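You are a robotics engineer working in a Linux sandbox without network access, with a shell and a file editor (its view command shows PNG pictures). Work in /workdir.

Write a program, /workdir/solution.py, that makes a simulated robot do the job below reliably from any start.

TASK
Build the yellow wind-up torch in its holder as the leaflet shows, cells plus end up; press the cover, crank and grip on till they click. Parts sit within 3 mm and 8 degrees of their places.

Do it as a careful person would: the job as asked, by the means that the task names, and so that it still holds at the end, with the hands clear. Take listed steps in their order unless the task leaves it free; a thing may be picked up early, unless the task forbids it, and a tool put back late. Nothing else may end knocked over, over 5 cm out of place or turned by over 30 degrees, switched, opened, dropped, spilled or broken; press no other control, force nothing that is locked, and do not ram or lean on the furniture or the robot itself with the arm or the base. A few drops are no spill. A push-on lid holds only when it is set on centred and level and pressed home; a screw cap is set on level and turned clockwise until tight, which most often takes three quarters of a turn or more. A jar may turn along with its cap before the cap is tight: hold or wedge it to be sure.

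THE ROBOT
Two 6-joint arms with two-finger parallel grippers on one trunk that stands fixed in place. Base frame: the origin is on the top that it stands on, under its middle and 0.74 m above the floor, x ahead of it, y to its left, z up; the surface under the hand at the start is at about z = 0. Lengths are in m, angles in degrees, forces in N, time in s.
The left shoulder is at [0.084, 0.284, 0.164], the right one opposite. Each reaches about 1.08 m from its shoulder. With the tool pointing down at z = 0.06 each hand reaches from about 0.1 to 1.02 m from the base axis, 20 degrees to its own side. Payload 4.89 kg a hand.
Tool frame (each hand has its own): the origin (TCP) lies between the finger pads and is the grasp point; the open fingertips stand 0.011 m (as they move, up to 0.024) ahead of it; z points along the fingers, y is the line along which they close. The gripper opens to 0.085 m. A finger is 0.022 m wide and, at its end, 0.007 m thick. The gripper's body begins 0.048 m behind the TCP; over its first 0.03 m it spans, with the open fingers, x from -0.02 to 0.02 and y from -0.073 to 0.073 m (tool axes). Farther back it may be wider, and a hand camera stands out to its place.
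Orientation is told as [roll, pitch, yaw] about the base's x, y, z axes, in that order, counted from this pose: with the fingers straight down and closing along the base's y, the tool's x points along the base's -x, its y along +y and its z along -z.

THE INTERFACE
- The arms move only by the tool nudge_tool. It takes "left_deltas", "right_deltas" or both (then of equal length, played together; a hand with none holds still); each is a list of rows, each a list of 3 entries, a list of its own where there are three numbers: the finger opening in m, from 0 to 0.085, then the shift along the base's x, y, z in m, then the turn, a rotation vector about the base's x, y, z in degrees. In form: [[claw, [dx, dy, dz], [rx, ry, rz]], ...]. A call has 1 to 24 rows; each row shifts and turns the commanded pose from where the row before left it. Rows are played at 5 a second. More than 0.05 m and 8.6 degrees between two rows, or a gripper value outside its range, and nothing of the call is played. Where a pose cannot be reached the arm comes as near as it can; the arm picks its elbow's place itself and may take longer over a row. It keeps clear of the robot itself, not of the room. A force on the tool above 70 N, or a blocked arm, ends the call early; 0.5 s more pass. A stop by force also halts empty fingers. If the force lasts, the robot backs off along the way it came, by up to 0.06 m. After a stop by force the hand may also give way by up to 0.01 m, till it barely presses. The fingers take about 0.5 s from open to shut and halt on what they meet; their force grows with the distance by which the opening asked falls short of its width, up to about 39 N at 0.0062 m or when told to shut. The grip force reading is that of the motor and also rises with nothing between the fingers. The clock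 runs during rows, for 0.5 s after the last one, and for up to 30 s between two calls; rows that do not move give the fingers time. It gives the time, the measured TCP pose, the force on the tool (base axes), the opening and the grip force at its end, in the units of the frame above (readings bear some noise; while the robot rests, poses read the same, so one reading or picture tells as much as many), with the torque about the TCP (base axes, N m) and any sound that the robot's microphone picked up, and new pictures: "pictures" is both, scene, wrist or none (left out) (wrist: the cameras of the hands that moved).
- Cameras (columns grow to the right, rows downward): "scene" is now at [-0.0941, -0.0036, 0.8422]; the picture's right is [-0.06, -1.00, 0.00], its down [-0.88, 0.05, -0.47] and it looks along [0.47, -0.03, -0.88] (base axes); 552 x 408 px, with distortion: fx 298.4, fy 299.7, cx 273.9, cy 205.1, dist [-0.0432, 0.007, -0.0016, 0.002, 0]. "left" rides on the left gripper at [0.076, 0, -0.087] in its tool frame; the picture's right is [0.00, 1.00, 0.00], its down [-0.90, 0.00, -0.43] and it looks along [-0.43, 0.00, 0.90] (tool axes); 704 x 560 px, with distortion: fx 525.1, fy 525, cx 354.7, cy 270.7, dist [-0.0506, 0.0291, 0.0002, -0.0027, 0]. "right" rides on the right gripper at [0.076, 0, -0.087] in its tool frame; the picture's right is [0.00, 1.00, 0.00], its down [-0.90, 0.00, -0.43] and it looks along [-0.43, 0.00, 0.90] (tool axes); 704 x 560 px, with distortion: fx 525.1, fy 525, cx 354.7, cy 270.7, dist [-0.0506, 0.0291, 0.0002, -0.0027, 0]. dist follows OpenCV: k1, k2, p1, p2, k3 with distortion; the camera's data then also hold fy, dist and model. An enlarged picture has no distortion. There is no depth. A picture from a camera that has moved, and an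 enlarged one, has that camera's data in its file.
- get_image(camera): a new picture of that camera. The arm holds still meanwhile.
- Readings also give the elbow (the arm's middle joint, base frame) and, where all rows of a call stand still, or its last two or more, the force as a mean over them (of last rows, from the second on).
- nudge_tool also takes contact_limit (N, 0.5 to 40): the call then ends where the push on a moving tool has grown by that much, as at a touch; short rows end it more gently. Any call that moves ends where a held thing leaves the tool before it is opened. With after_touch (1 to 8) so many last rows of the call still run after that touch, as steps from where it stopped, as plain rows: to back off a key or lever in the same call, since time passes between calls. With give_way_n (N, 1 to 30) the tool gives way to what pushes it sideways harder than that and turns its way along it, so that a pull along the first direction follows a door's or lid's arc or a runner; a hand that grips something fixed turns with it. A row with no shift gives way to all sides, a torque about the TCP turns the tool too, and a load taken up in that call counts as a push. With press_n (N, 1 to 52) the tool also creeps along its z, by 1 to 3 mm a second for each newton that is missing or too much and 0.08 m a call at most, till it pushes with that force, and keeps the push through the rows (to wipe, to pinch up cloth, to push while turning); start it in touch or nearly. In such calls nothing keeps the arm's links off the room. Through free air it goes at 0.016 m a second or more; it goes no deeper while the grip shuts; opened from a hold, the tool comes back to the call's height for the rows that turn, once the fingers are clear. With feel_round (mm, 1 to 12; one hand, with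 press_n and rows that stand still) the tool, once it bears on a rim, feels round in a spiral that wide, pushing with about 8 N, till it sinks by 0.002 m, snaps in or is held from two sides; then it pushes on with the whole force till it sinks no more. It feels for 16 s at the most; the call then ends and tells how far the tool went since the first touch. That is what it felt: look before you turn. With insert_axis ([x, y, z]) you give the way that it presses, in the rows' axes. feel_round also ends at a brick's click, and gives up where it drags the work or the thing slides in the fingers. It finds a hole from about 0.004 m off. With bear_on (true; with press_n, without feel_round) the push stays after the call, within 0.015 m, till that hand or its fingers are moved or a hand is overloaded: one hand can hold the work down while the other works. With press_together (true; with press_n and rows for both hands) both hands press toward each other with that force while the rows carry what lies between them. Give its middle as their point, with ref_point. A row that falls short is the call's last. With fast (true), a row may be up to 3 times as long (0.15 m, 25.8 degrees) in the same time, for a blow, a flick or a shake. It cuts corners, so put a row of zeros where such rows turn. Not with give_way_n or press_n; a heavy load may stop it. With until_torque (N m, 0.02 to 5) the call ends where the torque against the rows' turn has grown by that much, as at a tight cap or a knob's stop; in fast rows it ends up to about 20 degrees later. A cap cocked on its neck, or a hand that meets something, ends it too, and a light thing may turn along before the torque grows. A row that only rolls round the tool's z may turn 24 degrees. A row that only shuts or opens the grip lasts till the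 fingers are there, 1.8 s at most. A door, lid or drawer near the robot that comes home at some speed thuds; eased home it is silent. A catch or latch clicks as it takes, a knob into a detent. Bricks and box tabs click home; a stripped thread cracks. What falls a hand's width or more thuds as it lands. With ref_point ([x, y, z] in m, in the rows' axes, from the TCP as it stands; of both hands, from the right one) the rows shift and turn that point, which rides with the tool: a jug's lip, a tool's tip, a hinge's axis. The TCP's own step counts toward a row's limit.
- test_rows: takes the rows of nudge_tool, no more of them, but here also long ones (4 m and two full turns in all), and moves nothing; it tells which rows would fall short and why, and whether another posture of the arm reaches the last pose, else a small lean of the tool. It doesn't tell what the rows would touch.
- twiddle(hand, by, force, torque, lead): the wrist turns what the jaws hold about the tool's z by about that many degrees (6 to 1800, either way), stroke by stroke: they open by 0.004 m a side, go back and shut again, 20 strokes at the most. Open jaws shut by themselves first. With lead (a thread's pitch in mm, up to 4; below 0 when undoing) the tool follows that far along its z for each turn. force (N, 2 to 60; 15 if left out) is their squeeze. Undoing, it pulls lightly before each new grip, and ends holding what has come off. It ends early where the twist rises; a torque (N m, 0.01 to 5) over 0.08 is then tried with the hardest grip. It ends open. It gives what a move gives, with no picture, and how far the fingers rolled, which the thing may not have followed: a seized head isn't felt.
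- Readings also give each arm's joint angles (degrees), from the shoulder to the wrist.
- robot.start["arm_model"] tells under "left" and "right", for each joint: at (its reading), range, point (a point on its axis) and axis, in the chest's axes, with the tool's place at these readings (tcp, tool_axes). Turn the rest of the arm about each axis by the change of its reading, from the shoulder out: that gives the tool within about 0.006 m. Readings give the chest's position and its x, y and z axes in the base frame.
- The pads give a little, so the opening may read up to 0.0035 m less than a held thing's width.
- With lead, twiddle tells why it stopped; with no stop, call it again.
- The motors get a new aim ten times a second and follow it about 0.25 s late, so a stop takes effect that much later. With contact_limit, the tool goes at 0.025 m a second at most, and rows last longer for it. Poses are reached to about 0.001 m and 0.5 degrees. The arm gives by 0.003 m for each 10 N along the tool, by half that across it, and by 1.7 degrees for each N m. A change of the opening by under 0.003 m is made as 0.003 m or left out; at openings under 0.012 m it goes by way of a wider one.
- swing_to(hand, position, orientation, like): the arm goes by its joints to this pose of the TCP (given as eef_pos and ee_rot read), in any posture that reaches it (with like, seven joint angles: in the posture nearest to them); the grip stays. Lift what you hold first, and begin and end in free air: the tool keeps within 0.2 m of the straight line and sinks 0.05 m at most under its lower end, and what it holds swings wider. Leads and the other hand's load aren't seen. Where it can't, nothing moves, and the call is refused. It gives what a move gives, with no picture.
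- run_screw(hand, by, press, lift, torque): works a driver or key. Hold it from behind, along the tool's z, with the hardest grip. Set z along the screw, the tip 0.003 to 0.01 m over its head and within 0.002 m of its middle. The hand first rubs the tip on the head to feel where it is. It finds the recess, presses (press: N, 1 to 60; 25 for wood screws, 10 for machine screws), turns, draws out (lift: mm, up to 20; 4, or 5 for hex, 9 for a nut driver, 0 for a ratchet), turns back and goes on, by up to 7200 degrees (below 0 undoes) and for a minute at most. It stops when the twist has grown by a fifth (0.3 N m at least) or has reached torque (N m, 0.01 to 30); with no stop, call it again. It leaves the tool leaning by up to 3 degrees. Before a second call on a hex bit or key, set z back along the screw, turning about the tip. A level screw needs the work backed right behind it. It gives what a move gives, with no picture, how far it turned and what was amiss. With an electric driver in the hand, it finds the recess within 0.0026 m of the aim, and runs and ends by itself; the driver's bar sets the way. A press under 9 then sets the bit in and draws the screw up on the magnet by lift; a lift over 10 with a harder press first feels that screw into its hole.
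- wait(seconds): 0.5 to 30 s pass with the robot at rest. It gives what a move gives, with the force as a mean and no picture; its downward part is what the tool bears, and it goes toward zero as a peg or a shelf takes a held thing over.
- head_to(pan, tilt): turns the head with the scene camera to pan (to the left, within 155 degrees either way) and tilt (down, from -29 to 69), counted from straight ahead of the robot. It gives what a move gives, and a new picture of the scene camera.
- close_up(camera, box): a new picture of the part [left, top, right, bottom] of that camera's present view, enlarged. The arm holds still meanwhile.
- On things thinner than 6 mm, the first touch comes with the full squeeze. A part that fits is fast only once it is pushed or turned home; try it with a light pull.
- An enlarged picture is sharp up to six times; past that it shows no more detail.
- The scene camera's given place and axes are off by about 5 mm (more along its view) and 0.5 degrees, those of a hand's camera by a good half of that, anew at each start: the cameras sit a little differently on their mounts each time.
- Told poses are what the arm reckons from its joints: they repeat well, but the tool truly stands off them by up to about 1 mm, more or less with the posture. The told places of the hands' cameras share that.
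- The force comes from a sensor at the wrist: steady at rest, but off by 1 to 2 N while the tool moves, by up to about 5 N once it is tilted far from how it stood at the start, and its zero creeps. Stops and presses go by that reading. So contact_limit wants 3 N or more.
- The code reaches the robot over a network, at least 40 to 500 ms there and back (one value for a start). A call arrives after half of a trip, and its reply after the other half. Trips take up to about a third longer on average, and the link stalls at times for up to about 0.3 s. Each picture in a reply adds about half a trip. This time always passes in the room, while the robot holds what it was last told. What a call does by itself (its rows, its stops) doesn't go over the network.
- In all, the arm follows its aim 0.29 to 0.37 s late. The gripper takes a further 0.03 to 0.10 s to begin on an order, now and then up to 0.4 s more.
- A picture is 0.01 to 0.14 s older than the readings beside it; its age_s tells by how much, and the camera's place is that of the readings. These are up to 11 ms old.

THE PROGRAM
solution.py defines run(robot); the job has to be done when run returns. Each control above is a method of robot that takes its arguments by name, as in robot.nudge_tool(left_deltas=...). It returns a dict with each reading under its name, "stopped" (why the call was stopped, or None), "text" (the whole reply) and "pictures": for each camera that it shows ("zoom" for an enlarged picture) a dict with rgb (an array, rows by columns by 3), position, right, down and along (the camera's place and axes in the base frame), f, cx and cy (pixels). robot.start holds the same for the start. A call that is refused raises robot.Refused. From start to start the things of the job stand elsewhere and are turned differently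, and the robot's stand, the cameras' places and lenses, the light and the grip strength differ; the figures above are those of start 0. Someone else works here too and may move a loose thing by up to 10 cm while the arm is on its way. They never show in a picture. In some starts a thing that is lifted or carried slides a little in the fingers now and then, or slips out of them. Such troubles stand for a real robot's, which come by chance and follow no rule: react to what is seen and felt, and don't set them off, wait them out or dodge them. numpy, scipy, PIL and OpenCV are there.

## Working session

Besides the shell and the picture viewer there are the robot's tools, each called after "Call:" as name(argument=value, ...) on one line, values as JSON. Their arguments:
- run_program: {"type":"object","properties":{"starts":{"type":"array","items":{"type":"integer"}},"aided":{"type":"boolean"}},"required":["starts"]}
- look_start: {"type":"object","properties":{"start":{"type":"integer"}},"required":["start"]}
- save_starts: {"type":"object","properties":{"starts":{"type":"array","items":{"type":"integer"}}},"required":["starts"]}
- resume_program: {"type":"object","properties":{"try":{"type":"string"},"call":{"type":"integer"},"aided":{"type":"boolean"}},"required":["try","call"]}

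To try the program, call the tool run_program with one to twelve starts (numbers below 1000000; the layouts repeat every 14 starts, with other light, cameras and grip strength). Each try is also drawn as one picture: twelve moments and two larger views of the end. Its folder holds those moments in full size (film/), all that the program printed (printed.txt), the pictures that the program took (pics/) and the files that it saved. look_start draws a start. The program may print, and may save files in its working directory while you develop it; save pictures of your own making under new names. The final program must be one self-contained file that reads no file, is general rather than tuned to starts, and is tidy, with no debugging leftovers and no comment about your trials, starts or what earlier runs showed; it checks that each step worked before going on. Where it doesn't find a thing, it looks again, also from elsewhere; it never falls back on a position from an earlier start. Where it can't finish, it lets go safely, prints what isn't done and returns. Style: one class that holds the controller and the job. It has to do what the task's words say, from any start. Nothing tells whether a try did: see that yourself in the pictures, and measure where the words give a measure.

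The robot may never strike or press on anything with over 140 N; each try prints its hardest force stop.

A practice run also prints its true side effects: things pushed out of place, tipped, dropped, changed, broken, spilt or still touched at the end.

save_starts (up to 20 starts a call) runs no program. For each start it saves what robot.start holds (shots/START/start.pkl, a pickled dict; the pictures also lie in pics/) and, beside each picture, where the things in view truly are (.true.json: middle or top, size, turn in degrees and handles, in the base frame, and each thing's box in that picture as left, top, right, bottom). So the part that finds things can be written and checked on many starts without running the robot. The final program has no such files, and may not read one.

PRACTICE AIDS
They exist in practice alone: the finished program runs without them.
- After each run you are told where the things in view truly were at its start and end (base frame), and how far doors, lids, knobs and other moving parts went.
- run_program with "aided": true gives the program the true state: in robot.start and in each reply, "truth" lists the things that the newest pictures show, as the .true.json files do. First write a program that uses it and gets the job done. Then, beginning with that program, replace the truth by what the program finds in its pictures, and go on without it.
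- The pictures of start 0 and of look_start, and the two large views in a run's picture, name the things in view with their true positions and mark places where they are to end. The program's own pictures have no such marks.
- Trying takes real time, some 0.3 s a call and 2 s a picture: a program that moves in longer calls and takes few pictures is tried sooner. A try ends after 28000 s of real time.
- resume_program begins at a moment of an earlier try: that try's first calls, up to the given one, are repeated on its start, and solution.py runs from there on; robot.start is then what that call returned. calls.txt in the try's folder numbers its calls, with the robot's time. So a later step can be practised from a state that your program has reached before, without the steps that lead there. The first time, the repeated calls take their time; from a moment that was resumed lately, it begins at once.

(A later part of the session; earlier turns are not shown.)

```bash
cd /workdir && cat src/50_grasps.py src/35_parts.py
```

```text
# Taking hold of a part however it lies, and setting it down nearer to upright.

PITCHES = (-42, -28, -14, 0, 14, 28, 42, 53, 64)
UPS = circle(1, 360)[:, ::-1] * (-1, 1)


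def outline_points(points):
    """The corners of the outline of some points as seen along y."""
    return points[cv2.convexHull(np.float32(points[:, ::2]), returnPoints=False).ravel()]


def resting_pitches(outline):
    """For each whole degree of pitch about y, the pitch to which a body with an outline about its centre rolls."""
    heights = -(outline[:, ::2] @ UPS.T).min(axis=0)
    following = (np.arange(360) + np.argmin([np.roll(heights, 1), heights - 1e-9, np.roll(heights, -1)], axis=0) - 1) % 360
    for _ in range(8):
        following = following[following]
    return following


def settings(entry, in_hand, width):
    """Pitches of the hand at which a held part can be let go on the table: how far from upright it will
    then lie, how risky that is, and the pitch; the best first."""
    points = apply(in_hand, entry.cloud)
    outline, centre = outline_points(points), points.mean(axis=0)
    pitches, rests = np.arange(PITCHES[0], PITCHES[-1] + 1), resting_pitches(outline - centre)
    lowest, tips = [(corners[:, ::2] @ UPS[pitches].T).min(axis=0) for corners in (outline, fingertips(width, width))]
    tilts = np.degrees(np.arccos(np.clip(UPS[rests[pitches]] @ in_hand[::2, 2], -1, 1)))
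    sure = np.abs(wrapped(rests[pitches - 7] - rests[pitches + 7])) < 8
    falls = np.abs(wrapped(rests[pitches] - pitches))
    risks = falls / 8 + np.abs(pitches - 8) / 30 + 4 * np.exp((lowest - tips) / MM)
    usable = np.flatnonzero((sure | (abs(in_hand[1, 2]) > 0.9)) & (tips > lowest + 0.3 * MM))
    return sorted(((tilts[k] * (tilts[k] > UPRIGHT), risks[k], pitches[k]) for k in usable), key=lambda row: row[0] / 8 + row[1])


def pinch_at(points):
    """For a part's points in the frame of a hand, the middle and the width of what the pads would close on and
    how far inside their rims they would touch it; None unless that is a pair of faces opposite each other."""
    inside = np.min([0.011 - np.abs(points[:, 0]), points[:, 2], 0.033 - points[:, 2]], axis=0)
    under, near = inside > 0, points[inside > -2 * MM, 1]
    if not under.any():
        return None
    ends = points[under, 1].min(), points[under, 1].max()
    faces = [under & (np.abs(points[:, 1] - end) < 0.4 * MM) for end in ends]
    patch = (np.minimum(*(points[face, ::2].max(axis=0) for face in faces))
             - np.maximum(*(points[face, ::2].min(axis=0) for face in faces)))
    depth = min(inside[face].mean() for face in faces)
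    if np.ptp(near) > np.ptp(ends) + 0.6 * MM or patch.min() < 0 or patch.max() < 2.4 * MM or depth < 1.4 * MM:
        return None
    return np.mean(ends), np.ptp(ends), min(depth, patch.max() / 2)


def pinches(entry, pose):
    """Poses of the hand that pinch a part in any attitude, each with the width held and how firmly."""
    points = apply(pose, cloud_of(entry.rough, MM * (1 + entry.large)))
    count = 4 if entry.period else 24
    axes = np.vstack([np.column_stack([circle(1, count), np.zeros(count)]), UP, -UP]) @ pose[:3, :3].T
    slopes = np.abs(axes[:, 2])
    for axis, pitch in itertools.product(axes[slopes < max(0.25, slopes.min() + 0.1)], PITCHES):
        hand = np.eye(4)
        hand[:3, :2] = np.column_stack([unit(np.cross(axis, UP)), axis])
        hand[:3, 2] = np.cross(hand[:3, 0], axis)
        hand = hand @ frame(pitch=pitch)
        local = apply(inverse(hand), points)
        middle, breadth = (local[:, 1].min() + local[:, 1].max()) / 2, np.ptp(local[:, 1])
        if breadth > FULL_OPENING - TAKING_PLAY:
            continue
        tips = fingertips(breadth, breadth + TAKING_PLAY) * (1, 1, 0)
        for x in np.linspace(local[:, 0].min() - 0.006, local[:, 0].max() + 0.006, 9):
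            deepest = (points[:, 2].min() + 1.3 * MM - apply(hand, tips + (x, middle, 0))[:, 2].min()) / hand[2, 2]
            deepest = max(deepest, local[:, 2].max() - 0.03)
            for z in deepest + MM * np.array([0, 2.5, 5.5, 9, 14, 20]):
                found = pinch_at(local - (x, 0, z))
                if found and found[1] > 4 * MM:
                    yield hand @ frame((x, found[0], z + tip_depth(found[1]))), found[1], found[2]


def extent(entry, pose):
    points = apply(pose, entry.cloud)
    return points.min(axis=0), points.max(axis=0)


def grounded(entry, attitude):
    """The pose in which a part with an attitude touches the table, with its middle over the origin."""
    low, high = extent(entry, attitude)
    return moved(attitude, -np.append((low + high)[:2] / 2, low[2]))




# The things of the job. Each one's frame has its origin on its underside and x toward the lens end.

PINS = {"white gear": (-42.0, 6.4, 14), "blue gear": (-24.4, -5.3, 18), "red gear": (-3.4, 4.1, 22)}
CELL_ROWS = (16.4, -16.4, 0)

# Tints: brightness, redness and blueness beside the table's, and how much each of them varies.
GREY, PALE = ((-0.1, 0.05, -0.03), (0.45, 0.07, 0.07)), ((0.3, 0.07, -0.05), (0.3, 0.08, 0.08))
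WHITE, BLACK = ((0.42, 0.08, -0.05), (0.2, 0.07, 0.07)), ((-0.75, 0.05, -0.03), (0.3, 0.12, 0.12))
RED, YELLOW = ((-0.3, 0.78, -0.1), (0.45, 0.25, 0.15)), ((0, 0.26, -1), (0.45, 0.15, 0.3))
BLUE, TEAL = ((-0.1, -0.26, 0.4), (0.4, 0.12, 0.15)), ((-0.17, -0.22, 0.06), (0.3, 0.08, 0.08))
METAL, GREEN = ((0.42, 0.09, -0.06), (0.3, 0.07, 0.07)), ((-0.5, -0.2, -0.18), (0.35, 0.15, 0.12))
BRASS = ((-0.1, 0.25, -0.7), (0.5, 0.15, 0.3))


def holder_shape():
    lugs = [block([(16, 8.7, 8), (16, 8.7, 13.3), (13.3, 5.8, 16.2)], (x, y))
            for x in (55.85, -48.1) for y in (32.7, -32.7)]
    lugs += [block([(8.8, 20.1, 8), (8.8, 20.1, 13.3), (5.8, 17.2, 16.2)], (x, 0)) for x in (79.6, -74.8)]
    return joined(block([(200, 96, 0), (200, 96, 6.5), (198.6, 94.8, 8)]), *lugs,
                  prism(np.array([(39.8, -39), (20.2, -32), (20.2, -46)]), 8, 8.2))


def case_shape():
    def rib(x, y, length, width, top, lead=1.4):
        narrowed = [max(size - 1.2 * lead / 1.4, 0.4) for size in (length, width)]
        return block([(length, width, 3), (length, width, top - lead), (*narrowed, top)], (x, y))

    shapes = [loft([(torch_outline(), 0), (torch_outline(), 11), (torch_outline(3), 11), (torch_outline(3), 3),
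                    (0 * torch_outline(), 3)]),
              lathe([(14.4, 3), (14.4, 8), (13.2, 8), (12.4, 6.5), (12.4, 3)], (-54.5, -8)),
              rib(34.3, 0, 1.7, 28, 9), rib(45, 0, 2.3, 28, 9), rib(62.3, 0, 1.5, 28, 9), rib(-68, 8.5, 2.8, 8, 17, 2.8)]
    shapes += [lathe([(3.8, 3), (3.8, z), (1.5, z), (1.5, z + 8), (0.6, z + 9.6), (0, z + 9.6)], (x, y), 18)
               for x, y, z in PINS.values()]
    for y in CELL_ROWS:
        shapes += [lathe([(8.65, 3), (8.65, 9), (7.42, 9), (7.42, 3)], (24.5, y), 24),
                   prism(circle(4, 18), 3, 3.1, (24.5, y))]
    for side in (-1, 1):
        shapes += [rib(39.5, side * 18.55, 8, 2.3, 9), rib(54, side * 19.55, 13, 2.3, 9),
                   rib(66.4, side * 20.7, 5.9, 2.5, 16, 2.4), rib(-10.5, side * 23.4, 8, 2.8, 17, 2.8),
                   rib(39.5, side * 23.4, 8, 2.8, 17, 2.8)]
    return joined(*shapes)


def gear_shape(teeth, smooth=False):
    pinion = prism(circle(5.2), 3, 12)
    return joined(cogs(teeth, 0, 3, smooth), pinion if smooth else without_edges(pinion), hole(1.72, (0, 0, 12), 0))


def red_gear_shape(teeth, smooth=False):
    return joined(cogs(teeth, 0, 3, smooth), lathe([(6, 3), (6, 11), (4, 11), (4, 23.6), (2.85, 25.5), (0, 25.5)]))


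def dynamo_shape(teeth, smooth=False):
    return joined(lathe([(11, 0), (12.05, 1), (12.1, 9.3), (11.5, 10), (0, 10)]), lathe([(12.12, 3), (12.12, 7.4)]),
                  cogs(teeth, 10, 20, smooth))


def rest_shape():
    ribs = [block([(3.2, 25, 4), (3.2, 25, 7.5), (1.8, 24, 9)], (x, 0)) for x in (-25.4, -14.6, 14.6, 25.4)]
    return joined(prism(rectangle(68, 52), 0, 4), without_edges(joined(*ribs)))


def board_shape():
    return joined(prism(rectangle(8, 34), 0, 7), prism(rectangle(1.6, 33), 7, 20), prism(rectangle(8, 10), 16, 22),
                  lathe([(1.6, 22), (1.6, 26.8), (0.8, 28), (0, 28)], count=18))


def reflector_shape():
    return joined(block([(13.2, 35, 0), (14.8, 36.1, 0.8), (14.8, 36.1, 26.1)]),
                  prism(np.array([(5.8, 0), (-4.3, 7.3), (-4.3, -7.3)]), 26.1, 26.2),
                  *(hole(5.45, (7.4, y, 16.1), 90) for y in (-11.65, 0, 11.65)))


def cover_shape():
    return joined(loft([(torch_outline(), 0), (torch_outline(), 24), (torch_outline(1), 27), (0 * torch_outline(), 27)], (-0.3, 0)),
                  prism(circle(5.2), 26.9, 27.05, (-3.15, 4.1)), prism(circle(6.15), 26.9, 27.05, (39.75, 0)))


def crank_shape():
    end = np.roll(circle(6, 24), 8, axis=0)[:17] + (30, 0)
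    return joined(lathe([(8, 0), (8, 10.35), (7, 11.4), (0, 11.4)]), prism(np.vstack([(4, -5.5), end, (4, 5.5)]), 0, 7),
                  lathe([(2.5, 7), (2.5, 14), (1.35, 15.2), (0, 15.2)], (30, 0), 18))


def cell_shape(afar=False):
    body = lathe([(6.4, 0), (7.15, 0.75), (7.15, 14.9), (6.45, 15.6), (2, 15.6), (2, 17.1), (0, 17.1)])
    if afar:
        return joined(without_edges(body), prism(circle(7.1), 15.2, 15.3))
    return joined(body, lathe([(7.16, 10.8), (7.16, 10.81)]))


def kind(shape, tints, period=0, host="case", seat=(0, 0, 0), entry=0, holds=(), press=None, clicks=False,
         rough=None, afar=None, teeth=0):
    """period: the turn that looks the same (0 if round). seat: its place on its host. entry: how far above
    that place it first meets its guides. holds: x, fingertip height, width, and the hand's yaw (None for any).
    press: x and height of the spot where it may be pushed home. rough: its shape without teeth.
    afar: the edges that show from afar."""
    rough = rough or shape
    cloud = cloud_of(rough)
    return SimpleNamespace(
        shape=shape, rough=rough, afar=afar or rough, tints=np.array(tints), cloud=cloud, low=cloud.min(axis=0), high=cloud.max(axis=0),
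        large=cloud[:, 0].max() > 0.05, period=period, teeth=teeth, host=host, seat=frame(MM * np.array(seat)), entry=entry * MM, clicks=clicks,
        press=press and MM * np.array([press[0], 0, press[1]]),
        holds=[SimpleNamespace(x=x * MM, height=height * MM, width=width * MM, yaw=yaw, cost=rank + abs(x) / 10)
               for rank, (x, height, width, yaw) in enumerate(holds)])


def toothed(shape, teeth, tints, **traits):
    return kind(shape(teeth), tints, rough=shape(teeth, True), teeth=teeth, **traits)


CELLS = [f"cell {number}" for number in (1, 2, 3)]
KINDS = {
    "holder": kind(holder_shape(), [TEAL], 360, None),
    "rest": kind(rest_shape(), [PALE, WHITE], 180, None),
    "case": kind(case_shape(), [GREY], 360, "holder", (2.45, 0, 8), 8.4,
                 [(x, 2.5, 56, 0) for x in (0, 18, -18, -27, 34)], (-3.4, 31.6)),
    **{name: kind(cell_shape(), [METAL, GREEN], seat=(24.5, y, 3), entry=6, afar=cell_shape(True),
                  holds=[(0, 7.5, 14, None), (0, 9.3, 14, None)], press=(0, 17.1)) for name, y in zip(CELLS, CELL_ROWS)},
    "dynamo": toothed(dynamo_shape, 13, [METAL, BRASS], seat=(-54.5, -8, 3), entry=5, holds=[(0, 11.8, 8, None)],
                      press=(0, 20)),
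    **{name: toothed(gear_shape, teeth, [tint], seat=PINS[name], entry=9.6, holds=[(0, 5, 10, None)], press=(0, 12))
       for name, teeth, tint in (("white gear", 50, WHITE), ("blue gear", 53, BLUE))},
    "red gear": toothed(red_gear_shape, 60, [RED], seat=PINS["red gear"], entry=9.6, holds=[(0, 4.7, 12, None)],
                        press=(0, 25.5)),
    "board": kind(board_shape(), [BLACK, GREEN, BRASS, METAL], 180, seat=(39.5, 0, 3), entry=6,
                  holds=[(0, 17.9, 8, 90), (0, 15, 33, 0)]),
    "button": kind(joined(lathe([(5, 0), (5, 15.5), (3.2, 17.5), (0, 17.5)]), hole(2.75)), [RED], host="board",
                   seat=(0, 0, 22), entry=6, holds=[(0, 5, 10, None)]),
    "lens": kind(joined(prism(rectangle(5.6, 38), 0, 26.4), prism(rectangle(5.65, 38.05), 26.4, 28)), [PALE, WHITE], 180,
                 seat=(66.3, 0, 3), entry=13, holds=[(0, 16, 5.6, 90), (0, 17, 38, 0)], press=(0, 28)),
    "reflector": kind(reflector_shape(), [GREY, METAL], 360, seat=(53.9, 0, 3), entry=6, holds=[(-3, 16, 36, 0)],
                      press=(0, 26)),
    "cover": kind(cover_shape(), [YELLOW], 360, seat=(0, 0, 11), entry=12,
                  holds=[(x, 8, 56, 0) for x in (0, 20, -20, 40, -45)], press=(17, 27), clicks=True),
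    "crank": kind(crank_shape(), [BLACK], 360, "red gear", (0, 0, 17), 8,
                  [(0, 2.5, 16, 0), (17, 2, 11, 0), (30, 8, 5, None)], (0, 11.4), True),
    "grip": kind(joined(lathe([(7, 0), (7, 14), (5.5, 15.5), (0, 15.5)]), hole(3.7)), [YELLOW], host="crank",
                 seat=(30, 0, 7), entry=8.2, holds=[(0, 4, 14, None)], press=(0, 15.5), clicks=True),
}
SLOTS = [frame((0.02, 0, 0.004)), frame((-0.02, 0, 0.004))]
LOOKING_ORDER = ["cover", "case", "rest", "board", "lens", "red gear", "blue gear", "white gear", "crank", "reflector",
                 "dynamo", "grip", "button", *CELLS]
STEPS = [name for name, entry in KINDS.items() if entry.host]
TAKING_PLAY, LEAVING_PLAY = 0.012, 0.004
TILTS = ((10, -10, 20, -20), (30, -30, 42, -42))
TABLE_AREA = np.array([(-0.12, -0.48), (0.46, 0.48)])


# What stands in the scene camera's way, and the lower part of the leaflet, which leans back along its x.
ROBOT_SHAPE = joined(lathe([(50, 0), (50, 55), (0, 55)]), prism(rectangle(174, 53), 86, 106, (-18, 0)),
                     loft([(circle(19), 100), (circle(19) + (-113, 0), 700)]),
                     *(lathe([(76, 0), (76, 30), (62, 60), (62, 240), (0, 240)], (60, y)) for y in (-420, 420)))
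HOLDER_MARKS = joined(prism(rectangle(33, 9), 8, 8.1, (0, -39)), *(prism(circle(3.5), 8, 10, at) for at in rectangle(181, 77)))
OFF_THE_TABLE = prism(rectangle(1400, 400), -1, 0, (0, -420))
LEAFLET_LEAN = frame(pitch=30)
LEAFLET = placed(prism(rectangle(2, 424), 0, 303, (1, 0)), LEAFLET_LEAN)
LEAFLET_FOOT = placed(prism(rectangle(2, 424), 0, 110, (1, 0)), LEAFLET_LEAN)
LEAFLET_FOOT.edges = LEAFLET_FOOT.edges[LEAFLET_FOOT.edges[:, :2, 2].min(axis=1) < 0.01]
```

```bash
cd /workdir && cat src/10_head.py src/60_motion.py
```

```text
"""Builds the wind-up torch in its holder, step by step as the leaflet shows.

Poses are 4 x 4 matrices in the base frame. A hand's frame has its origin at the TCP, z up along
the fingers and y along their closing line. One arm works while the other is parked out of the way.
"""
import itertools
from types import SimpleNamespace

import cv2
import numpy as np
from scipy import ndimage
from scipy.optimize import least_squares
from scipy.spatial import cKDTree
from scipy.spatial.transform import Rotation

DEBUG = False
MM = 0.001
UP = np.array([0.0, 0.0, 1.0])
HANDS = ("left", "right")
ARMS = list(itertools.product(HANDS, (False, True)))


def frame(position=(0, 0, 0), yaw=0.0, pitch=0.0, roll=0.0):
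    pose = np.eye(4)
    pose[:3, :3] = Rotation.from_euler("xyz", [roll, pitch, yaw], degrees=True).as_matrix()
    pose[:3, 3] = position
    return pose


def moved(pose, shift):
    result = pose.copy()
    result[:3, 3] += shift
    return result


def apply(pose, points):
    return np.asarray(points) @ pose[:3, :3].T + pose[:3, 3]


def inverse(pose):
    return np.linalg.inv(pose)


def yaw_of(pose):
    return np.degrees(np.arctan2(pose[1, 0], pose[0, 0]))


def tilt_of(pose):
    return np.degrees(np.arccos(np.clip(pose[2, 2], -1, 1)))


def wrapped(angle, period=360.0):
    return (angle + period / 2) % period - period / 2


def unit(vectors):
    return vectors / (np.linalg.norm(vectors, axis=-1, keepdims=True) + 1e-12)


def difference(pose, goal):
    """The shift and the rotation vector (degrees) that take pose to goal."""
    turn = Rotation.from_matrix(goal[:3, :3] @ pose[:3, :3].T).as_rotvec(degrees=True)
    return goal[:3, 3] - pose[:3, 3], turn


class TorchBuilder:
    """Finds the parts, plans the arms' motions and carries out the leaflet's steps."""

    def __init__(self, robot):
        self.robot = robot
        self.reading = robot.start
        self.opening = {hand: FULL_OPENING for hand in HANDS}
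        self.hand = None
        self.leaflet = None
        self.scene_error = self.first_edges = None
        self.random = np.random.default_rng(0)
        self.lenses = robot.start["pictures"]
        self.mounts = {hand: inverse(self.pose(hand)) @ camera_of(self.lenses[hand]) for hand in HANDS}
        self.calibrated = set()
        self.poses, self.last_seen = {}, {}
        self.built = []
        self.held = self.held_width = self.in_hand = self.sight_bias = None
        self.snaps = 0
        self.shunned = []

    # Readings

    def pose(self, hand=None):
        hand = hand or self.hand
        roll, pitch, yaw = self.reading[hand + "_ee_rot"]
        return frame(self.reading[hand + "_eef_pos"], yaw, pitch, roll)

    def joints(self, hand):
        return np.delete(self.reading[hand + "_joint angles"], 2)

    def state(self):
        return state_from_joints(self.hand, self.joints(self.hand))

    def flipped(self):
        return self.joints(self.hand)[4] < 0

    def force(self):
        return np.array(self.reading[self.hand + "_contact_force"])

    def width(self):
        return self.reading[self.hand + "_gripper_width"]

    # Planning

    def leaflet_slab(self):
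        sheet = self.poses["holder"] @ self.leaflet @ LEAFLET_LEAN
        return slab(sheet @ frame((0.1, 0, 0.152)), (0.2, 0.43, 0.304), 0, 0.008)

    def obstacles(self, hand, other_joints=PARKED):
        other = HANDS[hand == "left"]
        foot = ARM_BASE * MIRROR[other]
        result = [*MAST, *bay_round(self.poses["holder"]), self.leaflet_slab(),
                  rod(foot * (1, 1, 0), foot * (1, 1, 1.45), 0.062, 0.006)]
        for start, end, radius in arm_links(other, other_joints)[0]:
            extra = 0.7 * radius * unit(end[0] - start[0])
            result.append(rod(start[0] - extra, end[0] + extra, radius, 0.008))
        tool = arm_links(other, other_joints)[1][0]
        result.append(slab(tool @ frame((-0.035, 0, 0.06)), (0.16, 0.15, 0.17), 0.03, 0.01))
        return result

    def clearance(self, hand, states, obstacles, low, spheres, reaching=False):
        """For each state the least gap between arm and obstacles. The low ones count for wrist and hand only,
        and not for fingers that are reaching in between them."""
        joints = joints_from_states(hand, states)
        gaps = np.full(len(joints), -1.0)
        valid = ~np.isnan(joints[:, 0])
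        if valid.any():
            capsules, poses = arm_links(hand, joints[valid])
            arm, arm_radii = capsule_spheres(capsules)
            tool = np.einsum("nij,mj->nmi", poses[:, :3, :3], spheres[:, :3]) + poses[:, None, :3, 3]
            centres, radii = np.hstack([arm, tool]), np.hstack([arm_radii, spheres[:, 3]])
            foot = ARM_BASE * MIRROR[hand]
            pedestals = [rod(foot * (1, 1, 0), foot * (1, 1, 1.45), 0.062, 0.006), *FEET]
            counted = np.hstack([np.arange(len(arm_radii)) >= 28, (spheres[:, 2] > 0.05) | (not reaching)])
            outer = (slab_distances(obstacles, centres).min(axis=2) - radii).min(axis=1)
            near = (slab_distances(pedestals, centres[:, 35:]).min(axis=2) - radii[35:]).min(axis=1)
            lower = (slab_distances(low, centres[:, counted]).min(axis=2) - radii[counted]).min(axis=1)
            own = np.linalg.norm(centres[:, 35:, None] - arm[:, None, :14], axis=3)
            own = (own - radii[35:, None] - arm_radii[:14]).min(axis=(1, 2)) - 0.008
            slack = np.hstack([np.repeat([0, 0.002, 0.007], [28, 14, 7]), spheres[:, 4]]) + 0.004
            gaps[valid] = np.min([outer, near, lower, own, zone_gaps(hand, centres, radii - slack)], axis=0)
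        return gaps

    @staticmethod
    def steps_between(start, end):
        change = np.abs(end - start)
        count = max(np.linalg.norm(change[:3]) / 0.012, change[3:5].max() / 2.5, change[5] / 7, 1)
        return np.linspace(start, end, int(np.ceil(count)) + 1)[1:]

    def route(self, goal, is_free, samples):
        """Corner states of a free path from the present state, found by two trees growing together."""
        start = self.state()

        def reach(source, target):
            steps = self.steps_between(source, target)
            done = 0
            for first in range(0, len(steps), 12):
                free = is_free(steps[first:first + 12])
                done += int(np.argmin(np.append(free, False)))
                if not free.all():
                    break
            return done == len(steps), steps[done - 1] if done else None

        if reach(start, goal)[0]:
            return [goal]
        trees = [[[start]], [[goal]]]
        for turn, target in enumerate(samples):
            joined = []
            for tree in trees[::1 if turn % 2 else -1]:
                branch = min(tree, key=lambda path: np.linalg.norm((path[-1] - target) * STATE_WEIGHTS))
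                arrived, last = reach(branch[-1], target)
                if last is None:
                    break
                tree.append(branch + [last])
                target = last
                joined.append(arrived)
            if len(joined) == 2 and joined[1]:
                path = trees[0][-1] + trees[1][-1][-2::-1]
                corners, index = [], 0
                while index < len(path) - 1:
                    index = next(k for k in range(len(path) - 1, index, -1)
                                 if k == index + 1 or reach(path[index], path[k])[0])
                    corners.append(path[index])
                return corners
        return []

    def path_to(self, goal, opening, onward=()):
        """The hand's poses along a free path to a state, such that the arm can also go on to some further
        poses; None if there is none."""
        hand, ends = self.hand, np.array([self.state(), goal])
        obstacles, low = self.obstacles(hand), self.low_obstacles()
        spheres = np.vstack([hand_spheres(opening), self.load_spheres()])
        gaps = self.clearance(hand, ends, obstacles, low, spheres)
        if gaps[1] < -0.004:
            return None
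        level = (180, -90) if self.flipped() else (0, 90)
        for margin, widening in ((0.002, 0.15), (0.008, 0.15), (0.014, 0.1), (0, 0)):
            def is_free(states):
                away = np.linalg.norm((states[:, None] - ends) * STATE_WEIGHTS, axis=2)
                least = np.minimum((gaps - 0.002 + widening * away).min(axis=1), margin)
                return self.clearance(hand, states, obstacles, low, spheres) >= least

            samples = self.random.uniform([-0.04, -0.34, 0.085, 0, 0, -170], [0.34, 0.34, 0.14, 0, 0, 170], (250, 6))
            samples[:, 3:5] = np.array([level, level, *ends[:, 3:5]])[self.random.integers(4, size=len(samples))]
            states = [ends[0]]
            for corner in self.route(goal, is_free, samples):
                steps = self.steps_between(states[-1], corner)
                stride = 1 if abs(corner[5] - states[-1][5]) > 4 * len(steps) else 2
                states += [*steps[::-stride][::-1], corner]
            if len(states) > 1:
                path = arm_links(hand, joints_from_states(hand, states[1:]))[1]
                if self.playable([*path[::-(len(path) // 20 + 1)][::-1], *onward], opening):
                    return path
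        return None

    def playable(self, poses, opening):
        """Asks the robot whether the working arm can follow some poses."""
        rows = [[float(opening), *(part.tolist() for part in difference(*pair))]
                for pair in zip([self.pose(), *poses], poses)]
        try:
            text = self.robot.test_rows(**{self.hand + "_deltas": rows})["text"]
        except self.robot.Refused:
            return False
        self.say("  test_rows", len(rows), text[:150]) if "fall short" in text else 0
        return "fall short" not in text

    # Moving

    def nudge(self, rows, **options):
        """Plays rows of (shift, turn) with the present opening; ends at the first stop."""
        rows = [[float(self.opening[self.hand]), [float(v) for v in shift], [float(v) for v in turn]]
                for shift, turn in rows]
        for first in range(0, len(rows), 24):
            self.reading = self.robot.nudge_tool(**{self.hand + "_deltas": rows[first:first + 24]}, **options)
            self.snaps += "snap" in str(self.reading.get("heard"))
            self.say("heard", self.reading.get("heard"), "stopped", self.reading["stopped"]) if self.reading.get("heard") or self.reading["stopped"] else 0
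            if self.reading["stopped"]:
                break
        return self.reading["stopped"]

    @staticmethod
    def rows_along(poses, step=0.04):
        rows = []
        for pose, following in zip(poses, poses[1:]):
            shift, turn = difference(pose, following)
            count = int(np.ceil(max(np.linalg.norm(shift) / step, np.linalg.norm(turn) / 8, 1e-6)))
            rows += [(shift / count, turn / count)] * count
        return rows

    def move(self, goal, step=0.04, **options):
        return self.nudge(self.rows_along([self.pose(), goal], step), **options)

    def rest(self, seconds=0.5):
        self.reading = self.robot.wait(seconds=seconds)

    def swing(self, hand, joints):
        pose = arm_links(hand, joints)[1][0]
        self.reading = self.robot.swing_to(
            hand=hand, position=pose[:3, 3].tolist(), like=np.insert(joints, 2, 0).tolist(),
            orientation=Rotation.from_matrix(pose[:3, :3]).as_euler("xyz", degrees=True).tolist())
        if self.reading["stopped"]:
            raise RuntimeError(f"the {hand} arm was stopped: {self.reading['stopped']}")

    def swing_through(self, hand, waypoints):
        for joints in waypoints:
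            start = self.joints(hand)
            change = np.abs(joints - start)
            count = int(np.ceil(max(change[4] / 61, change[:4].max() / 75, 1e-6)))
            for step in np.linspace(start, joints, count + 1)[1:]:
                self.swing(hand, step)

    def park_both(self):
        for hand in HANDS:
            self.swing_through(hand, [np.array([20, 0, 40, 40, 90, 0.0]), PARKED])

    def park(self):
        if self.hand:
            self.leave_table()
            self.swing_through(self.hand, [PARKED])
            self.hand = None

    def leave_table(self):
        way = WAY_OUT[self.flipped()]
        if not self.travel_to_state(state_from_joints(self.hand, way[-1])):
            raise RuntimeError(f"the {self.hand} arm found no way back from the table")
        self.swing_through(self.hand, way[-2::-1])

    def use_arm(self, hand, flipped):
        """Brings an arm over the table in the given posture, after parking the other one."""
        if hand == self.hand and flipped == self.flipped():
            return
        if hand == self.hand:
            self.leave_table()
        else:
            self.park()
            self.hand = hand
            self.swing_through(hand, WAY_OUT[flipped][:1])
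        self.swing_through(hand, WAY_OUT[flipped][1:])

    def state_at(self, pose):
        return state_from_pose(self.hand, pose, self.flipped())

    def travel(self, goal, onward=()):
        return self.travel_to_state(self.state_at(goal), onward)

    def travel_to_state(self, goal, onward=()):
        """Takes the working hand to a state along a free path; tells whether it got there."""
        path = self.path_to(goal, self.opening[self.hand], onward)
        if path is None or self.nudge(self.rows_along([self.pose(), *path], 0.02 if self.held else 0.04)):
            self.say("travel failed", "no path" if path is None else "stopped", goal * 1000)
            return False
        shift, turn = difference(self.pose(), path[-1])
        self.say("travel fell short", shift * 1000, turn) if np.linalg.norm(shift) >= 0.004 or np.linalg.norm(turn) >= 2 else 0
        return np.linalg.norm(shift) < 0.004 and np.linalg.norm(turn) < 2

    def glide(self, goal, step=0.04, via=(), **options):
        """Moves straight to a pose and trims what is left over; tells whether it got there."""
        if self.nudge(self.rows_along([self.pose(), *via, goal], step) + [STILL], **options):
            return False
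        for _ in range(2):
            shift, turn = difference(self.pose(), goal)
            if np.linalg.norm(shift) > 4 * MM or np.linalg.norm(turn) > 3:
                return False
            shift, turn = on_grid(shift, SHIFT_GRID), on_grid(turn, TURN_GRID)
            if not shift.any() and not turn.any():
                break
            if self.nudge([(shift, turn), STILL], **options):
                return False
        return True

    def aim(self, goal, point):
        """Leans the hand by a hair, so that a point of it comes to lie plumb with where a pose would have it."""
        (x, y, _), lever = apply(goal, point) - apply(self.pose(), point), -(self.pose()[:3, :3] @ point)[2]
        turn = np.clip(on_grid(np.degrees([y / lever, -x / lever, 0]), TURN_GRID), -1, 1)
        if turn.any():
            self.nudge([(np.zeros(3), turn), STILL])

    def lower(self, depth, limit, step=MM):
        """Goes straight down by up to depth, till the push has grown by limit; tells whether it met something."""
        return bool(self.nudge([(-step * UP, np.zeros(3))] * max(1, round(depth / step)) + [STILL], contact_limit=limit))

    def rise(self, height, step=0.02):
        return self.move(moved(self.pose(), height * UP), step)

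    def set_fingers(self, opening):
        self.opening[self.hand] = min(opening, FULL_OPENING)
        self.nudge([STILL] * 3)
```

```bash
cd /workdir && cat src/70_seeing.py src/47_hunt.py
```

```text
    # Seeing with the scene camera

    def scene_views(self):
        """The whole scene, and a sharp view straight down on the table, with the arms out of the way."""
        self.park()
        self.reading = self.robot.head_to(pan=0, tilt=69)
        lens = self.reading["pictures"]["scene"]
        camera = camera_of(lens)
        xs, ys = np.linspace(*TABLE_AREA, 4).T
        tiles = [list(itertools.product(xs[i:i + 2], ys[j:j + 2], [0])) for i in range(3) for j in range(3)]
        wide = enlarge(self.robot, "scene", lens, camera, [(-0.1, -2, 0), (1, 2, 0)])
        return wide, overhead([enlarge(self.robot, "scene", lens, camera, tile) for tile in tiles], *TABLE_AREA)

    def get_bearings(self):
        """Finds the holder and the leaflet, lines the cameras up on the holder, and finds the parts."""
        for _ in range(3):
            wide, view = self.scene_views()
            seen = find_holder(view)
            if seen is not None:
                wide.camera = moved(wide.camera, -seen[2, 3] * UP)
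                self.poses["holder"] = moved(seen, -seen[2, 3] * UP)
                self.leaflet = find_leaflet(wide, self.poses["holder"])
            if self.leaflet is not None:
                break
        else:
            raise RuntimeError("the holder or the leaflet is not in sight")
        self.say("holder", seen, "leaflet", self.leaflet)
        self.leaflet = inverse(self.poses["holder"]) @ self.leaflet
        self.use_arm("right", False)
        self.calibrate()
        self.scene_error = self.poses["holder"] @ inverse(seen)
        self.first_edges = ndimage.maximum_filter(edge_maps(view) > 0.3, (1, 3, 3))
        self.take_stock(view)

    def surroundings(self):
        """The triangles of the robot and the leaflet, and of what lies beyond the table's edge."""
        holder = self.poses["holder"]
        return np.concatenate([ROBOT_SHAPE.triangles, apply(holder @ self.leaflet, LEAFLET.triangles),
                               apply(holder, OFF_THE_TABLE.triangles)])

    def loose(self):
        return [name for name in self.poses if name not in ["holder", *self.built]]

    def take_stock(self, view):
        """Finds the things that stand loose in an overhead view, first where they were seen before."""
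        view.camera = self.scene_error @ view.camera
        hide(view, self.surroundings(), 5 * MM)
        for name in ["holder", *self.built]:
            hide(view, apply(self.poses[name], KINDS[name].rough.triangles), 2 * MM)
        names = [name for name in LOOKING_ORDER if name not in self.built]
        self.poses.update(find_loose(view, names, {name: self.poses[name] for name in self.loose()}))
        self.stock(view, names)

    # Seeing with the hands' cameras

    def look(self, points, ignore=()):
        """A close-up of some points by the working hand's camera; other known things may hide parts of it."""
        camera = self.pose() @ self.mounts[self.hand]
        view = enlarge(self.robot, self.hand, self.lenses[self.hand], camera, points)
        view.hidden = [apply(self.pose(), finger_triangles(self.width()))]
        for name in self.poses:
            pose = self.pose_of(name)
            if name not in ignore and np.linalg.norm(pose[:2, 3] - np.mean(points, axis=0)[:2]) < 0.16:
                view.hidden.append(apply(pose, KINDS[name].rough.triangles))
        return view

    def look_at(self, name, margin):
        return self.look(apply(self.pose_of(name), corners_of(KINDS[name], margin + 2 * MM)), [name])

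    def pose_of(self, name):
        return self.pose() @ self.in_hand if name == self.held else self.poses[name]

    def calibrate(self):
        """Finds how the working hand's camera sits on its mount, from views of its fingers and of the holder."""
        hand, entry = self.hand, KINDS["holder"]
        self.opening[hand] = VIEWING_OPENING
        views = []
        for yaw, height in ((0, 0.12), (120, 0.07), (180, 0.13), (-120, 0.08), (-60, 0.13), (60, 0.1), (150, 0.1), (-150, 0.1)):
            above = frame(self.poses["holder"][:3, 3] + (0, 0, height + 0.02 * bool(self.built)), yaw)
            if len(views) < 5 and self.travel(above @ frame((-0.025, 0, 0))):
                self.rest()
                views.append((self.pose(), self.look_at("holder", 0.02)))
        tool, pads = self.pose(), pads_shape(self.width())
        view = self.look(apply(tool, pads.triangles.reshape(-1, 3)))
        view.hidden = []
        found = search(coarsened(view, tool, 0.2), pads, [tool @ frame((0, 0, z * MM)) for z in range(-7, 8)], 7 * MM)[0]
        found = refine([view], pads, found, (2, 2, 2, 0.5, 0.5, 0.5), (6, 4, 3, 2))
        self.say("pads", support([view], pads, found), inverse(tool) @ found)
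        found = inverse(view.camera) @ found
        mount, holder = moved(self.mounts[hand], -(self.mounts[hand] @ found)[:3, 3]), self.poses["holder"]
        for reach, turn in ((0.025, 2), (2 * MM, 0)):
            sightings = []
            for tool, view in views:
                view.camera = tool @ mount
                pose, score = match(view, entry, holder, reach, turn, (3, 3, 2, 0.7, 0.7, 2))
                self.note(view, "holder", pose, score) if not turn else 0
                if score > 0.35:
                    sightings.append((tool, inverse(view.camera) @ pose))
            if len(sightings) < 3:
                raise RuntimeError(f"the {hand} hand's camera does not see the holder")
            mount, holder = fit_mount(self.mounts[hand], found, sightings)
        self.say("mount", inverse(self.mounts[hand]) @ mount, "holder", holder)
        self.mounts[hand] = mount
        self.calibrated.add(hand)
        self.shift_assembly(holder @ inverse(self.poses["holder"]))

    def shift_assembly(self, change):
        for member in ["holder", *self.built]:
            self.poses[member] = change @ self.poses[member]

    def sight_host(self, name):
        """Measures the place of what a part goes onto, by way of all that bears it."""
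        host = KINDS[name].host
        shell = "cover" if "cover" in self.built else "case"
        members = list(dict.fromkeys(member for member in ("holder", shell, host) if member in ["holder", *self.built]))
        before, ring = self.poses[host], circle(max(0.05, KINDS[name].high[0] + 0.03), 8)
        view = self.look(apply(before @ KINDS[name].seat, np.column_stack([ring, np.zeros(8)])), members)
        whole = joined(*(placed(KINDS[member].rough, inverse(before) @ self.poses[member]) for member in members))
        medium = coarsened(view, before, 0.22)
        pose = search(coarsened(view, before, 0.3), whole, turned(before, (0, -0.7, 0.7)), 4 * MM)[0]
        pose = refine([medium], whole, pose, LEVEL, (4, 3, 2))
        self.note(view, host, pose, support([medium], whole, pose), whole)
        if support([medium], whole, pose) < 0.35:
            return
        self.shift_assembly(pose @ inverse(before))
        view.hidden += [apply(self.poses[member], KINDS[member].rough.triangles) for member in members if member != host]
        medium.hidden, entry = view.hidden, KINDS[host]
        if host not in ("holder", "case"):
            pose = search(medium, entry.rough, turned(pose, turns_of(entry, 3, MM)), 2.5 * MM)[0]
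        pose = refine([view], entry.rough, pose, (1, 1, 0.05, 0.02, 0.02, bool(entry.period)), (4, 3, 2))
        self.say("  host alone", inverse(self.poses[host]) @ pose, support([medium], entry.rough, pose))
        self.note(view, host, pose, support([medium], entry.rough, pose), entry.rough) if host not in ("holder", "case") else 0
        if support([medium], entry.rough, pose) > 0.4:
            self.poses[host] = pose

    def views_of(self, points, name):
        """Views of some points, where a part may lie, by a hand's camera from three places well apart."""
        leans = np.array([(-12, 0), (0, 0), (25, 0), (45, 0), (0, 20), (0, -20)])
        poses = [frame(np.mean(points, axis=0), yaw) @ frame((0, 0, 0), 0, *lean) @ frame((0.03, 0, 0.11))
                 for yaw in range(0, 360, 20) for lean in leans]
        costs = {arm: self.arm_costs(name, *arm, [[pose] for pose in poses], 0.05) + np.tile((0, 0, 2, 3, 2, 2), 18) for arm in ARMS}
        arm = min(ARMS, key=lambda arm: np.sort(costs[arm].clip(0, 20))[:24].mean() + 2 * self.change_cost(*arm))
        costs, views = costs[arm] + self.random.random(len(poses)), []
        if np.isinf(costs.min()):
            return views
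        self.take_up(*arm)
        self.opening[self.hand] = VIEWING_OPENING
        eyes = np.array([(pose @ self.mounts[self.hand])[:3, 3] for pose in poses])
        for _ in range(8):
            apart = np.min([np.linalg.norm(eyes - view.camera[:3, 3], axis=1) for view in views] + [np.full(len(eyes), 0.16)], axis=0)
            turns = np.abs([self.state_at(pose)[5] - self.state()[5] for pose in poses])
            choice = np.argmin(costs - 60 * apart + turns / 150)
            if len(views) == 3 or np.isinf(costs[choice]):
                break
            costs[choice] = np.inf
            if self.travel(poses[choice]):
                self.rest()
                views.append(self.look(points, [name]))
                views[-1].hidden[0] = np.concatenate([apply(self.pose(), GRIPPER_SHAPE.triangles), self.surroundings()])
        return views

    def places_near(self, name, spot, reach):
        """Views round a spot by a hand's camera, and the places within reach (m) at which they may show a part."""
        views = self.views_of(spot + reach * np.vstack([np.eye(3), -np.eye(3)]) * (1, 1, 0.5), name)
        self.keep_views("wide" if reach > 0.12 else "close", name, views, spot)
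        if len(views) < 2:
            return views, []
        return views, likely_places(views, KINDS[name], spot - reach, spot + reach, self.poses, self.loose())

    def fits_near(self, name, spot):
        """Poses that a part may have near a spot, each with how well it fits."""
        size = size_of(KINDS[name])
        views, places = self.places_near(name, spot, 0.035 + size / 2)
        self.say("  places", *[place * 1000 for place in places])
        aside = [place + (*shift, 0) for place in places[:1] for shift in circle(size / 4, 4)]
        for place in places[:3] + aside:
            pose, score = make_out(views, KINDS[name], place, self.poses)
            self.note(views[0], name, pose, score)
            yield pose, score

    def spots_for(self, name):
        """Where a missing part may be: where it was last seen, where the scene camera sees it or anything new,
        and wherever a hand's camera sees something strange on its way over the table."""
        entry = KINDS[name]
        last = apply(self.last_seen.get(name, self.poses["holder"]), middle_of(entry))
        under = self.clouds_beside(name)
        last[2] = min(last[2], under[np.linalg.norm(under[:, :2] - last[:2], axis=1) < 0.02, 2].max(initial=0) + 0.008)
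        if name in self.last_seen:
            yield last
        view = self.scene_views()[1]
        self.take_stock(view)
        if name in self.poses:
            yield apply(self.poses.pop(name), middle_of(entry))
        changes = likely_places([view], entry, *TABLE_AREA, self.poses, self.loose(), self.first_edges)
        self.say("  changes", *[place * 1000 for place in changes])
        yield from changes
        if name not in self.last_seen:
            yield from (apply(pose, middle_of(entry)) for pose in guesses(view, entry, 2))
        stops = lattice((0.02, 0.17, 0.32), np.linspace(-0.36, 0.36, 6), [0.01]).reshape(-1, 3)
        for stop in [last, *sorted(stops, key=lambda stop: np.linalg.norm(stop - last))]:
            yield from self.places_near(name, stop, 0.14)[1][:2]

    def find(self, name):
        """Looks for a missing part; the longer that takes, the less clear a fit will do."""
        best, count = (None, 0.0), 0
        for spot in self.spots_for(name):
            for fit in self.fits_near(name, spot):
                best, count = max(best, fit, key=lambda fit: fit[1]), count + 1
                if best[1] > max(0.38, 0.54 - 0.012 * count):
                    self.poses[name] = tidied(KINDS[name], best[0])
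                    return
        raise RuntimeError(f"the {name} is nowhere to be seen")

    def sight_hold(self, name):
        """Measures how a part that has not yet been lifted lies in the shut fingers."""
        view = self.look_at(name, 7 * MM)
        pose, score = match(view, KINDS[name], self.poses[name], 5 * MM, 4)
        self.note(view, name, pose, score)
        if score > 0.35:
            self.sight_bias = inverse(pose) @ settle(view, KINDS[name], pose, FREE)[0]
        else:
            pose, self.sight_bias = self.poses[name], np.eye(4)
        self.held, self.held_width, self.in_hand = name, self.width(), inverse(self.pose()) @ pose
        self.say("  in hand", self.in_hand, "bias", self.sight_bias)

    def check_hold(self):
        """Looks at the part in the hand and follows it if it has slid; tells whether it was made out."""
        entry, expected = KINDS[self.held], self.pose_of(self.held) @ self.sight_bias
        view = self.look_at(self.held, 6 * MM)
        pose, score = settle(view, entry, expected, FREE)
        points = corners_of(entry) * (1 if entry.period else UP)
        slide = np.abs(project(view, apply(pose, points)) - project(view, apply(expected, points))).mean(axis=0).max()
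        slide *= pixel_size(view, pose[:3, 3])
        self.note(view, self.held, pose, score)
        self.say("  slide", float(slide * 1000), difference(expected, pose)[0] * 1000, difference(expected, pose)[1])
        if slide > 0.3 * MM and score > 0.35:
            self.in_hand = inverse(self.pose()) @ pose @ inverse(self.sight_bias)
        return score > 0.35

    def inspect(self, name):
        """Looks whether a part lies where it was put."""
        self.rest()
        view = self.look_at(name, 6 * MM)
        pose, score = match(view, KINDS[name], self.poses[name], 3 * MM, 3)
        offset = inverse(self.poses[name]) @ pose
        self.note(view, name, pose, score)
        self.say("  inspect", offset)
        return score > 0.38 and np.linalg.norm(offset[:2, 3]) < 2.2 * MM and (not KINDS[name].period or abs(yaw_of(offset)) < 4)
# Finding a part in any attitude, from several views by a hand's camera.

def middle_of(entry):
    return (entry.low + entry.high) / 2


def size_of(entry):
    return np.linalg.norm(entry.high - entry.low)


def lattice(*axes):
    return np.stack(np.meshgrid(*axes, indexing="ij"), axis=-1)


def open_table(view, triangles):
    """The pixels whose line of sight meets none of some triangles before it comes to the table."""
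    rows, columns = view.rgb.shape[:2]
    pixels = lattice(np.linspace(0, rows, rows // 6), np.linspace(0, columns, columns // 6))[..., ::-1]
    rays = np.dstack([(pixels - view.centre) / view.focal, np.ones(pixels.shape[:2])]) @ view.camera[:3, :3].T
    points = view.camera[:3, 3] + rays * (view.camera[2, 3] + 2 * MM) / np.maximum(-rays[..., 2:], 0.1)
    seen = unhidden(view.camera[:3, 3], points.reshape(-1, 3), triangles).reshape(pixels.shape[:2])
    return cv2.resize(cv2.erode(np.uint8(seen), np.ones((3, 3))), (columns, rows)) > 0


def familiar(view, known):
    """For each direction, the pixels near which some known things have an edge."""
    marked = np.zeros((DIRECTIONS, *view.rgb.shape[:2]), bool)
    for name, pose in known.items():
        marks = edge_marks(view, KINDS[name].rough, pose, 4000)
        marked[map_cells(project(view, apply(pose, marks.points)), marks.normals)] = True
    return ndimage.maximum_filter(marked, (3, 5, 5), mode="wrap")


def strangeness(view, entry, known, loose, old_edges):
    """How much each pixel looks like an edge of a part and not of anything known, and which pixels tell."""
    clear = open_table(view, view.hidden[0]) & (view.rgb.max(axis=2) > 0)
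    view.free = open_table(view, np.concatenate(view.hidden))
    view.free |= view.free.mean() < 0.02
    cue = (edge_maps(view) * ~ndimage.maximum_filter(familiar(view, known) | old_edges, (5, 1, 1), mode="wrap")).max(axis=0)
    cue = cv2.dilate(cue, np.ones((3, 3))) ** 3 * (0.2 + 0.8 * likeness(tints_of(view), entry) ** 0.4)
    for pose, shape in [(known["holder"], HOLDER_MARKS), *((known[name], KINDS[name].rough) for name in loose)]:
        cue *= 1 - 0.9 * silhouette(view, apply(pose, shape.triangles), 2 * MM)
    return np.float32(cue * clear), np.float32(clear)


def likely_places(views, entry, low, high, known, loose, old_edges=False):
    """The places between two corners of the table at which all views show something strange; the likeliest first."""
    size, step = size_of(entry), 0.003
    places = lattice(np.arange(low[0], high[0], step), np.arange(low[1], high[1], step), np.arange(0.004, 0.065, step))
    tops = np.zeros(places.shape[:2])
    for name, pose in known.items():
        points = apply(pose, KINDS[name].cloud)
        cells = np.rint((points[:, :2] - low[:2]) / step).astype(int)
        inside = ((cells >= 0) & (cells < tops.shape)).all(axis=1)
        np.maximum.at(tops, tuple(cells[inside].T), points[inside, 2])
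    tops = ndimage.maximum_filter(tops, int(size / 2 / step) | 1)
    total = weight = 0
    for view in views:
        middle = frame(places.mean(axis=(0, 1, 2)))
        view = coarsened(view, middle, 0.55)
        pixels = project(view, places).reshape(len(places), -1, 2)
        cue, clear = (sample(cv2.GaussianBlur(image, (0, 0), size / 5 / pixel_size(view, middle[:3, 3])), pixels)
                      for image in strangeness(view, entry, known, loose, old_edges))
        total, weight = total + clear * np.log(cue / (clear + 0.01) + 0.004), weight + clear
    cues = np.exp((total - 3) / (weight + 0.6)).reshape(places.shape[:3])
    cues *= places[..., 2] < tops[..., None] + min(size / 2.5, 0.02)
    peaks = [tuple(peak) for peak in summits(cues, int(size / step) | 1)[:6]]
    if DEBUG: DEBUG.append([(places[peak], cues[peak]) for peak in peaks])
    return [places[peak] for peak in peaks[:4] if cues[peak] > max(0.01, cues[peaks[0]] / 4)]


def attitudes(entry):
    """All attitudes of a small part; those of a large one that is nearly upright, on its side or overturned."""
    step, turn, limit = (7, 5, 28) if entry.large else (15, 15, 180) if entry.period else (10, 10, 180)
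    for yaw, roll in itertools.product(range(0, 360 * entry.large, turn), range(40, 321, 10)):
        yield frame(yaw=yaw, roll=roll)
    for tilt in range(0, limit + 1, step):
        for yaw in np.linspace(0, 360, max(1, round(360 / step * np.sin(np.radians(tilt)))), endpoint=False):
            yield from turned(frame(yaw=yaw, pitch=tilt), range(0, entry.period or 1, turn))


def rough_fits(views, entry, poses, grain, known, others, span=14):
    """Some poses of a part, each shifted to where it best suits all views; (pose, score), the best first."""
    shape, place = entry.rough, apply(poses[0], middle_of(entry))
    shifts = lattice(*[grain * np.arange(-10, 11)] * 3).reshape(-1, 3)
    shifts = shifts[np.linalg.norm(shifts, axis=1) < 10.5 * grain]
    tops = others.data[others.query_ball_point(place, size_of(entry)), 2].max(initial=0)
    floors = np.array([apply(pose, entry.cloud)[:, 2].min() for pose in poses], np.float32)[:, None] + np.float32(shifts[:, 2])
    totals = np.float32(-9) * ((floors < -1.5 * grain) | (floors > tops + 2 * grain))
    for view in views:
        view = coarsened(view, frame(place), grain / MM)
        maps = ndimage.gaussian_filter(edge_maps(view) * np.float32(1 - 0.7 * familiar(view, known)), 0.7, mode="wrap")
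        windows = np.lib.stride_tricks.sliding_window_view(
            np.pad(maps, ((0, 0), (span, span), (span, span))), (2 * span + 1,) * 2, axis=(1, 2))
        columns, rows = np.rint(project(view, place + shifts) - project(view, place)).astype(int).clip(-span, span).T + span
        view.hidden, outlooks = [], {}
        for total, pose in zip(totals, poses):
            side = tuple(np.rint(4 * unit(view.camera[:3, 3] - place) @ pose[:3, :3]))
            if side not in outlooks:
                outlooks[side] = edge_marks(view, shape, pose, 200)
            marks = outlooks[side]
            pixels = project(view, apply(pose, marks.points)).clip(0, np.array(view.rgb.shape[1::-1]) - 1)
            normals = np.diff(project(view, apply(pose, shape.edges[marks.index, :2])), axis=1)[:, 0, ::-1] * (1, -1)
            scores = np.tensordot(marks.weights, windows[map_cells(pixels, normals)], 1)
            total += scores[rows, columns] / (marks.weights.sum() + 10)
    return sorted(((moved(pose, shifts[total.argmax()]), total.max()) for pose, total in zip(poses, totals)),
                  key=lambda fit: -fit[1])


def can_lie(entry, pose, others, triangles):
    """Tells whether a part would rest on something there, without being sunk into the table or into other things."""
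    points = apply(pose, entry.cloud[::len(entry.cloud) // 200 + 1])
    lowest, nearest = points[:, 2].min(), others.query(points, distance_upper_bound=0.01)[0].min()
    return (lowest > -2.5 * MM and min(lowest, nearest - MM) < 3.5 * MM
            and unhidden(pose[:3, 3] + UP, points + 2 * MM * UP, triangles).mean() > 0.85)


def evidence(views, shape, pose, play):
    """The length of a shape's edges that are borne out by edges of nothing else, and of all those in view.
    Each view may put the shape off by play (m)."""
    hits = total = 1e-9
    for view in views:
        own = refine([view], shape, search(view, shape, [pose], play)[0], (0.3,) * 6, (3,)) if play else pose
        marks = edge_marks(view, shape, own)
        if len(marks.points):
            found = edge_offsets(view, marks, own, 3)
            fresh = 1 - 0.7 * view.familiar[map_cells(project(view, found.points), marks.normals)]
            lengths = marks.weights * marks.spacing * pixel_size(view, pose[:3, 3])
            hits += lengths @ (fresh * found.clarity * np.exp(-(found.offsets / 1.5) ** 2))
            total += lengths @ (0.5 + fresh / 2)
    return hits, total


def make_out(views, entry, place, known):
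    """The pose of a part that lies in any attitude near a place among some known things, and how well it fits."""
    others = cKDTree(np.vstack([apply(pose, KINDS[name].cloud) for name, pose in known.items()]))
    triangles = np.concatenate([apply(pose, KINDS[name].rough.triangles) for name, pose in known.items()])
    coarse = min(size_of(entry) / 30, 2.4 * MM)
    centred = frame(-middle_of(entry))
    fits = rough_fits(views, entry, [frame(place) @ attitude @ centred for attitude in attitudes(entry)], coarse, known, others)
    for count, grain in ((60, 0.6 * coarse), (20, coarse / 3), (6, 0.22 * MM)):
        if count == 20:
            angles = np.arange(-2, 3) * np.degrees(1.5 * coarse / size_of(entry))
            sways = [inverse(centred) @ frame((0, 0, 0), *turn) @ centred
                     for turn in itertools.product(angles if entry.period else [0], 2 * angles[1:-1] if entry.large else angles, 2 * angles)]
            poses = [pose @ sway for pose in distinct(entry, fits, 5, 3 * coarse) for sway in sways]
            fits = fits[:8] + rough_fits(views, entry, poses, 0.4 * coarse, known, others)
        level, last = [coarsened(view, frame(place), grain / MM) for view in views], count == 6
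        for view in level:
            view.familiar = familiar(view, known)
        poses, fits, shape = distinct(entry, fits, count, 4 * grain), [], entry.shape if last else entry.rough
        if last and entry.teeth:
            poses = [phase for pose in poses[:4] for phase in turned(pose, np.arange(4) * 90 / entry.teeth)]
        for pose in poses:
            pose = refine(level, shape, pose, np.repeat([5 * grain / MM, 8], 3), (4, 3, 2))
            hits, length = evidence(level, shape, pose, 1.2 * MM * last)
            share = hits / max(length, 6 * size_of(entry)) * (1 if can_lie(entry, pose, others, triangles) else 0.5)
            fits.append((pose, share, length))
        fits = [fit[:2] for fit in sorted(fits, key=lambda fit: -fit[1] * fit[2] ** 0.4)]
        if DEBUG: DEBUG.append(fits[:6])
    return fits[0]


def tidied(entry, pose):
    """A part that is as good as upright or on the table is taken to be so, and a round one to have its y level."""
    if tilt_of(pose) < 2.5:
        pose = frame(pose[:3, 3], yaw_of(pose) * bool(entry.period))
    elif not entry.period:
        pose = frame(pose[:3, 3], np.degrees(np.arctan2(pose[1, 2], pose[0, 2])), tilt_of(pose))
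    lowest = apply(pose, entry.cloud)[:, 2].min()
    return moved(pose, -lowest * UP) if lowest < 1.2 * MM else pose
```

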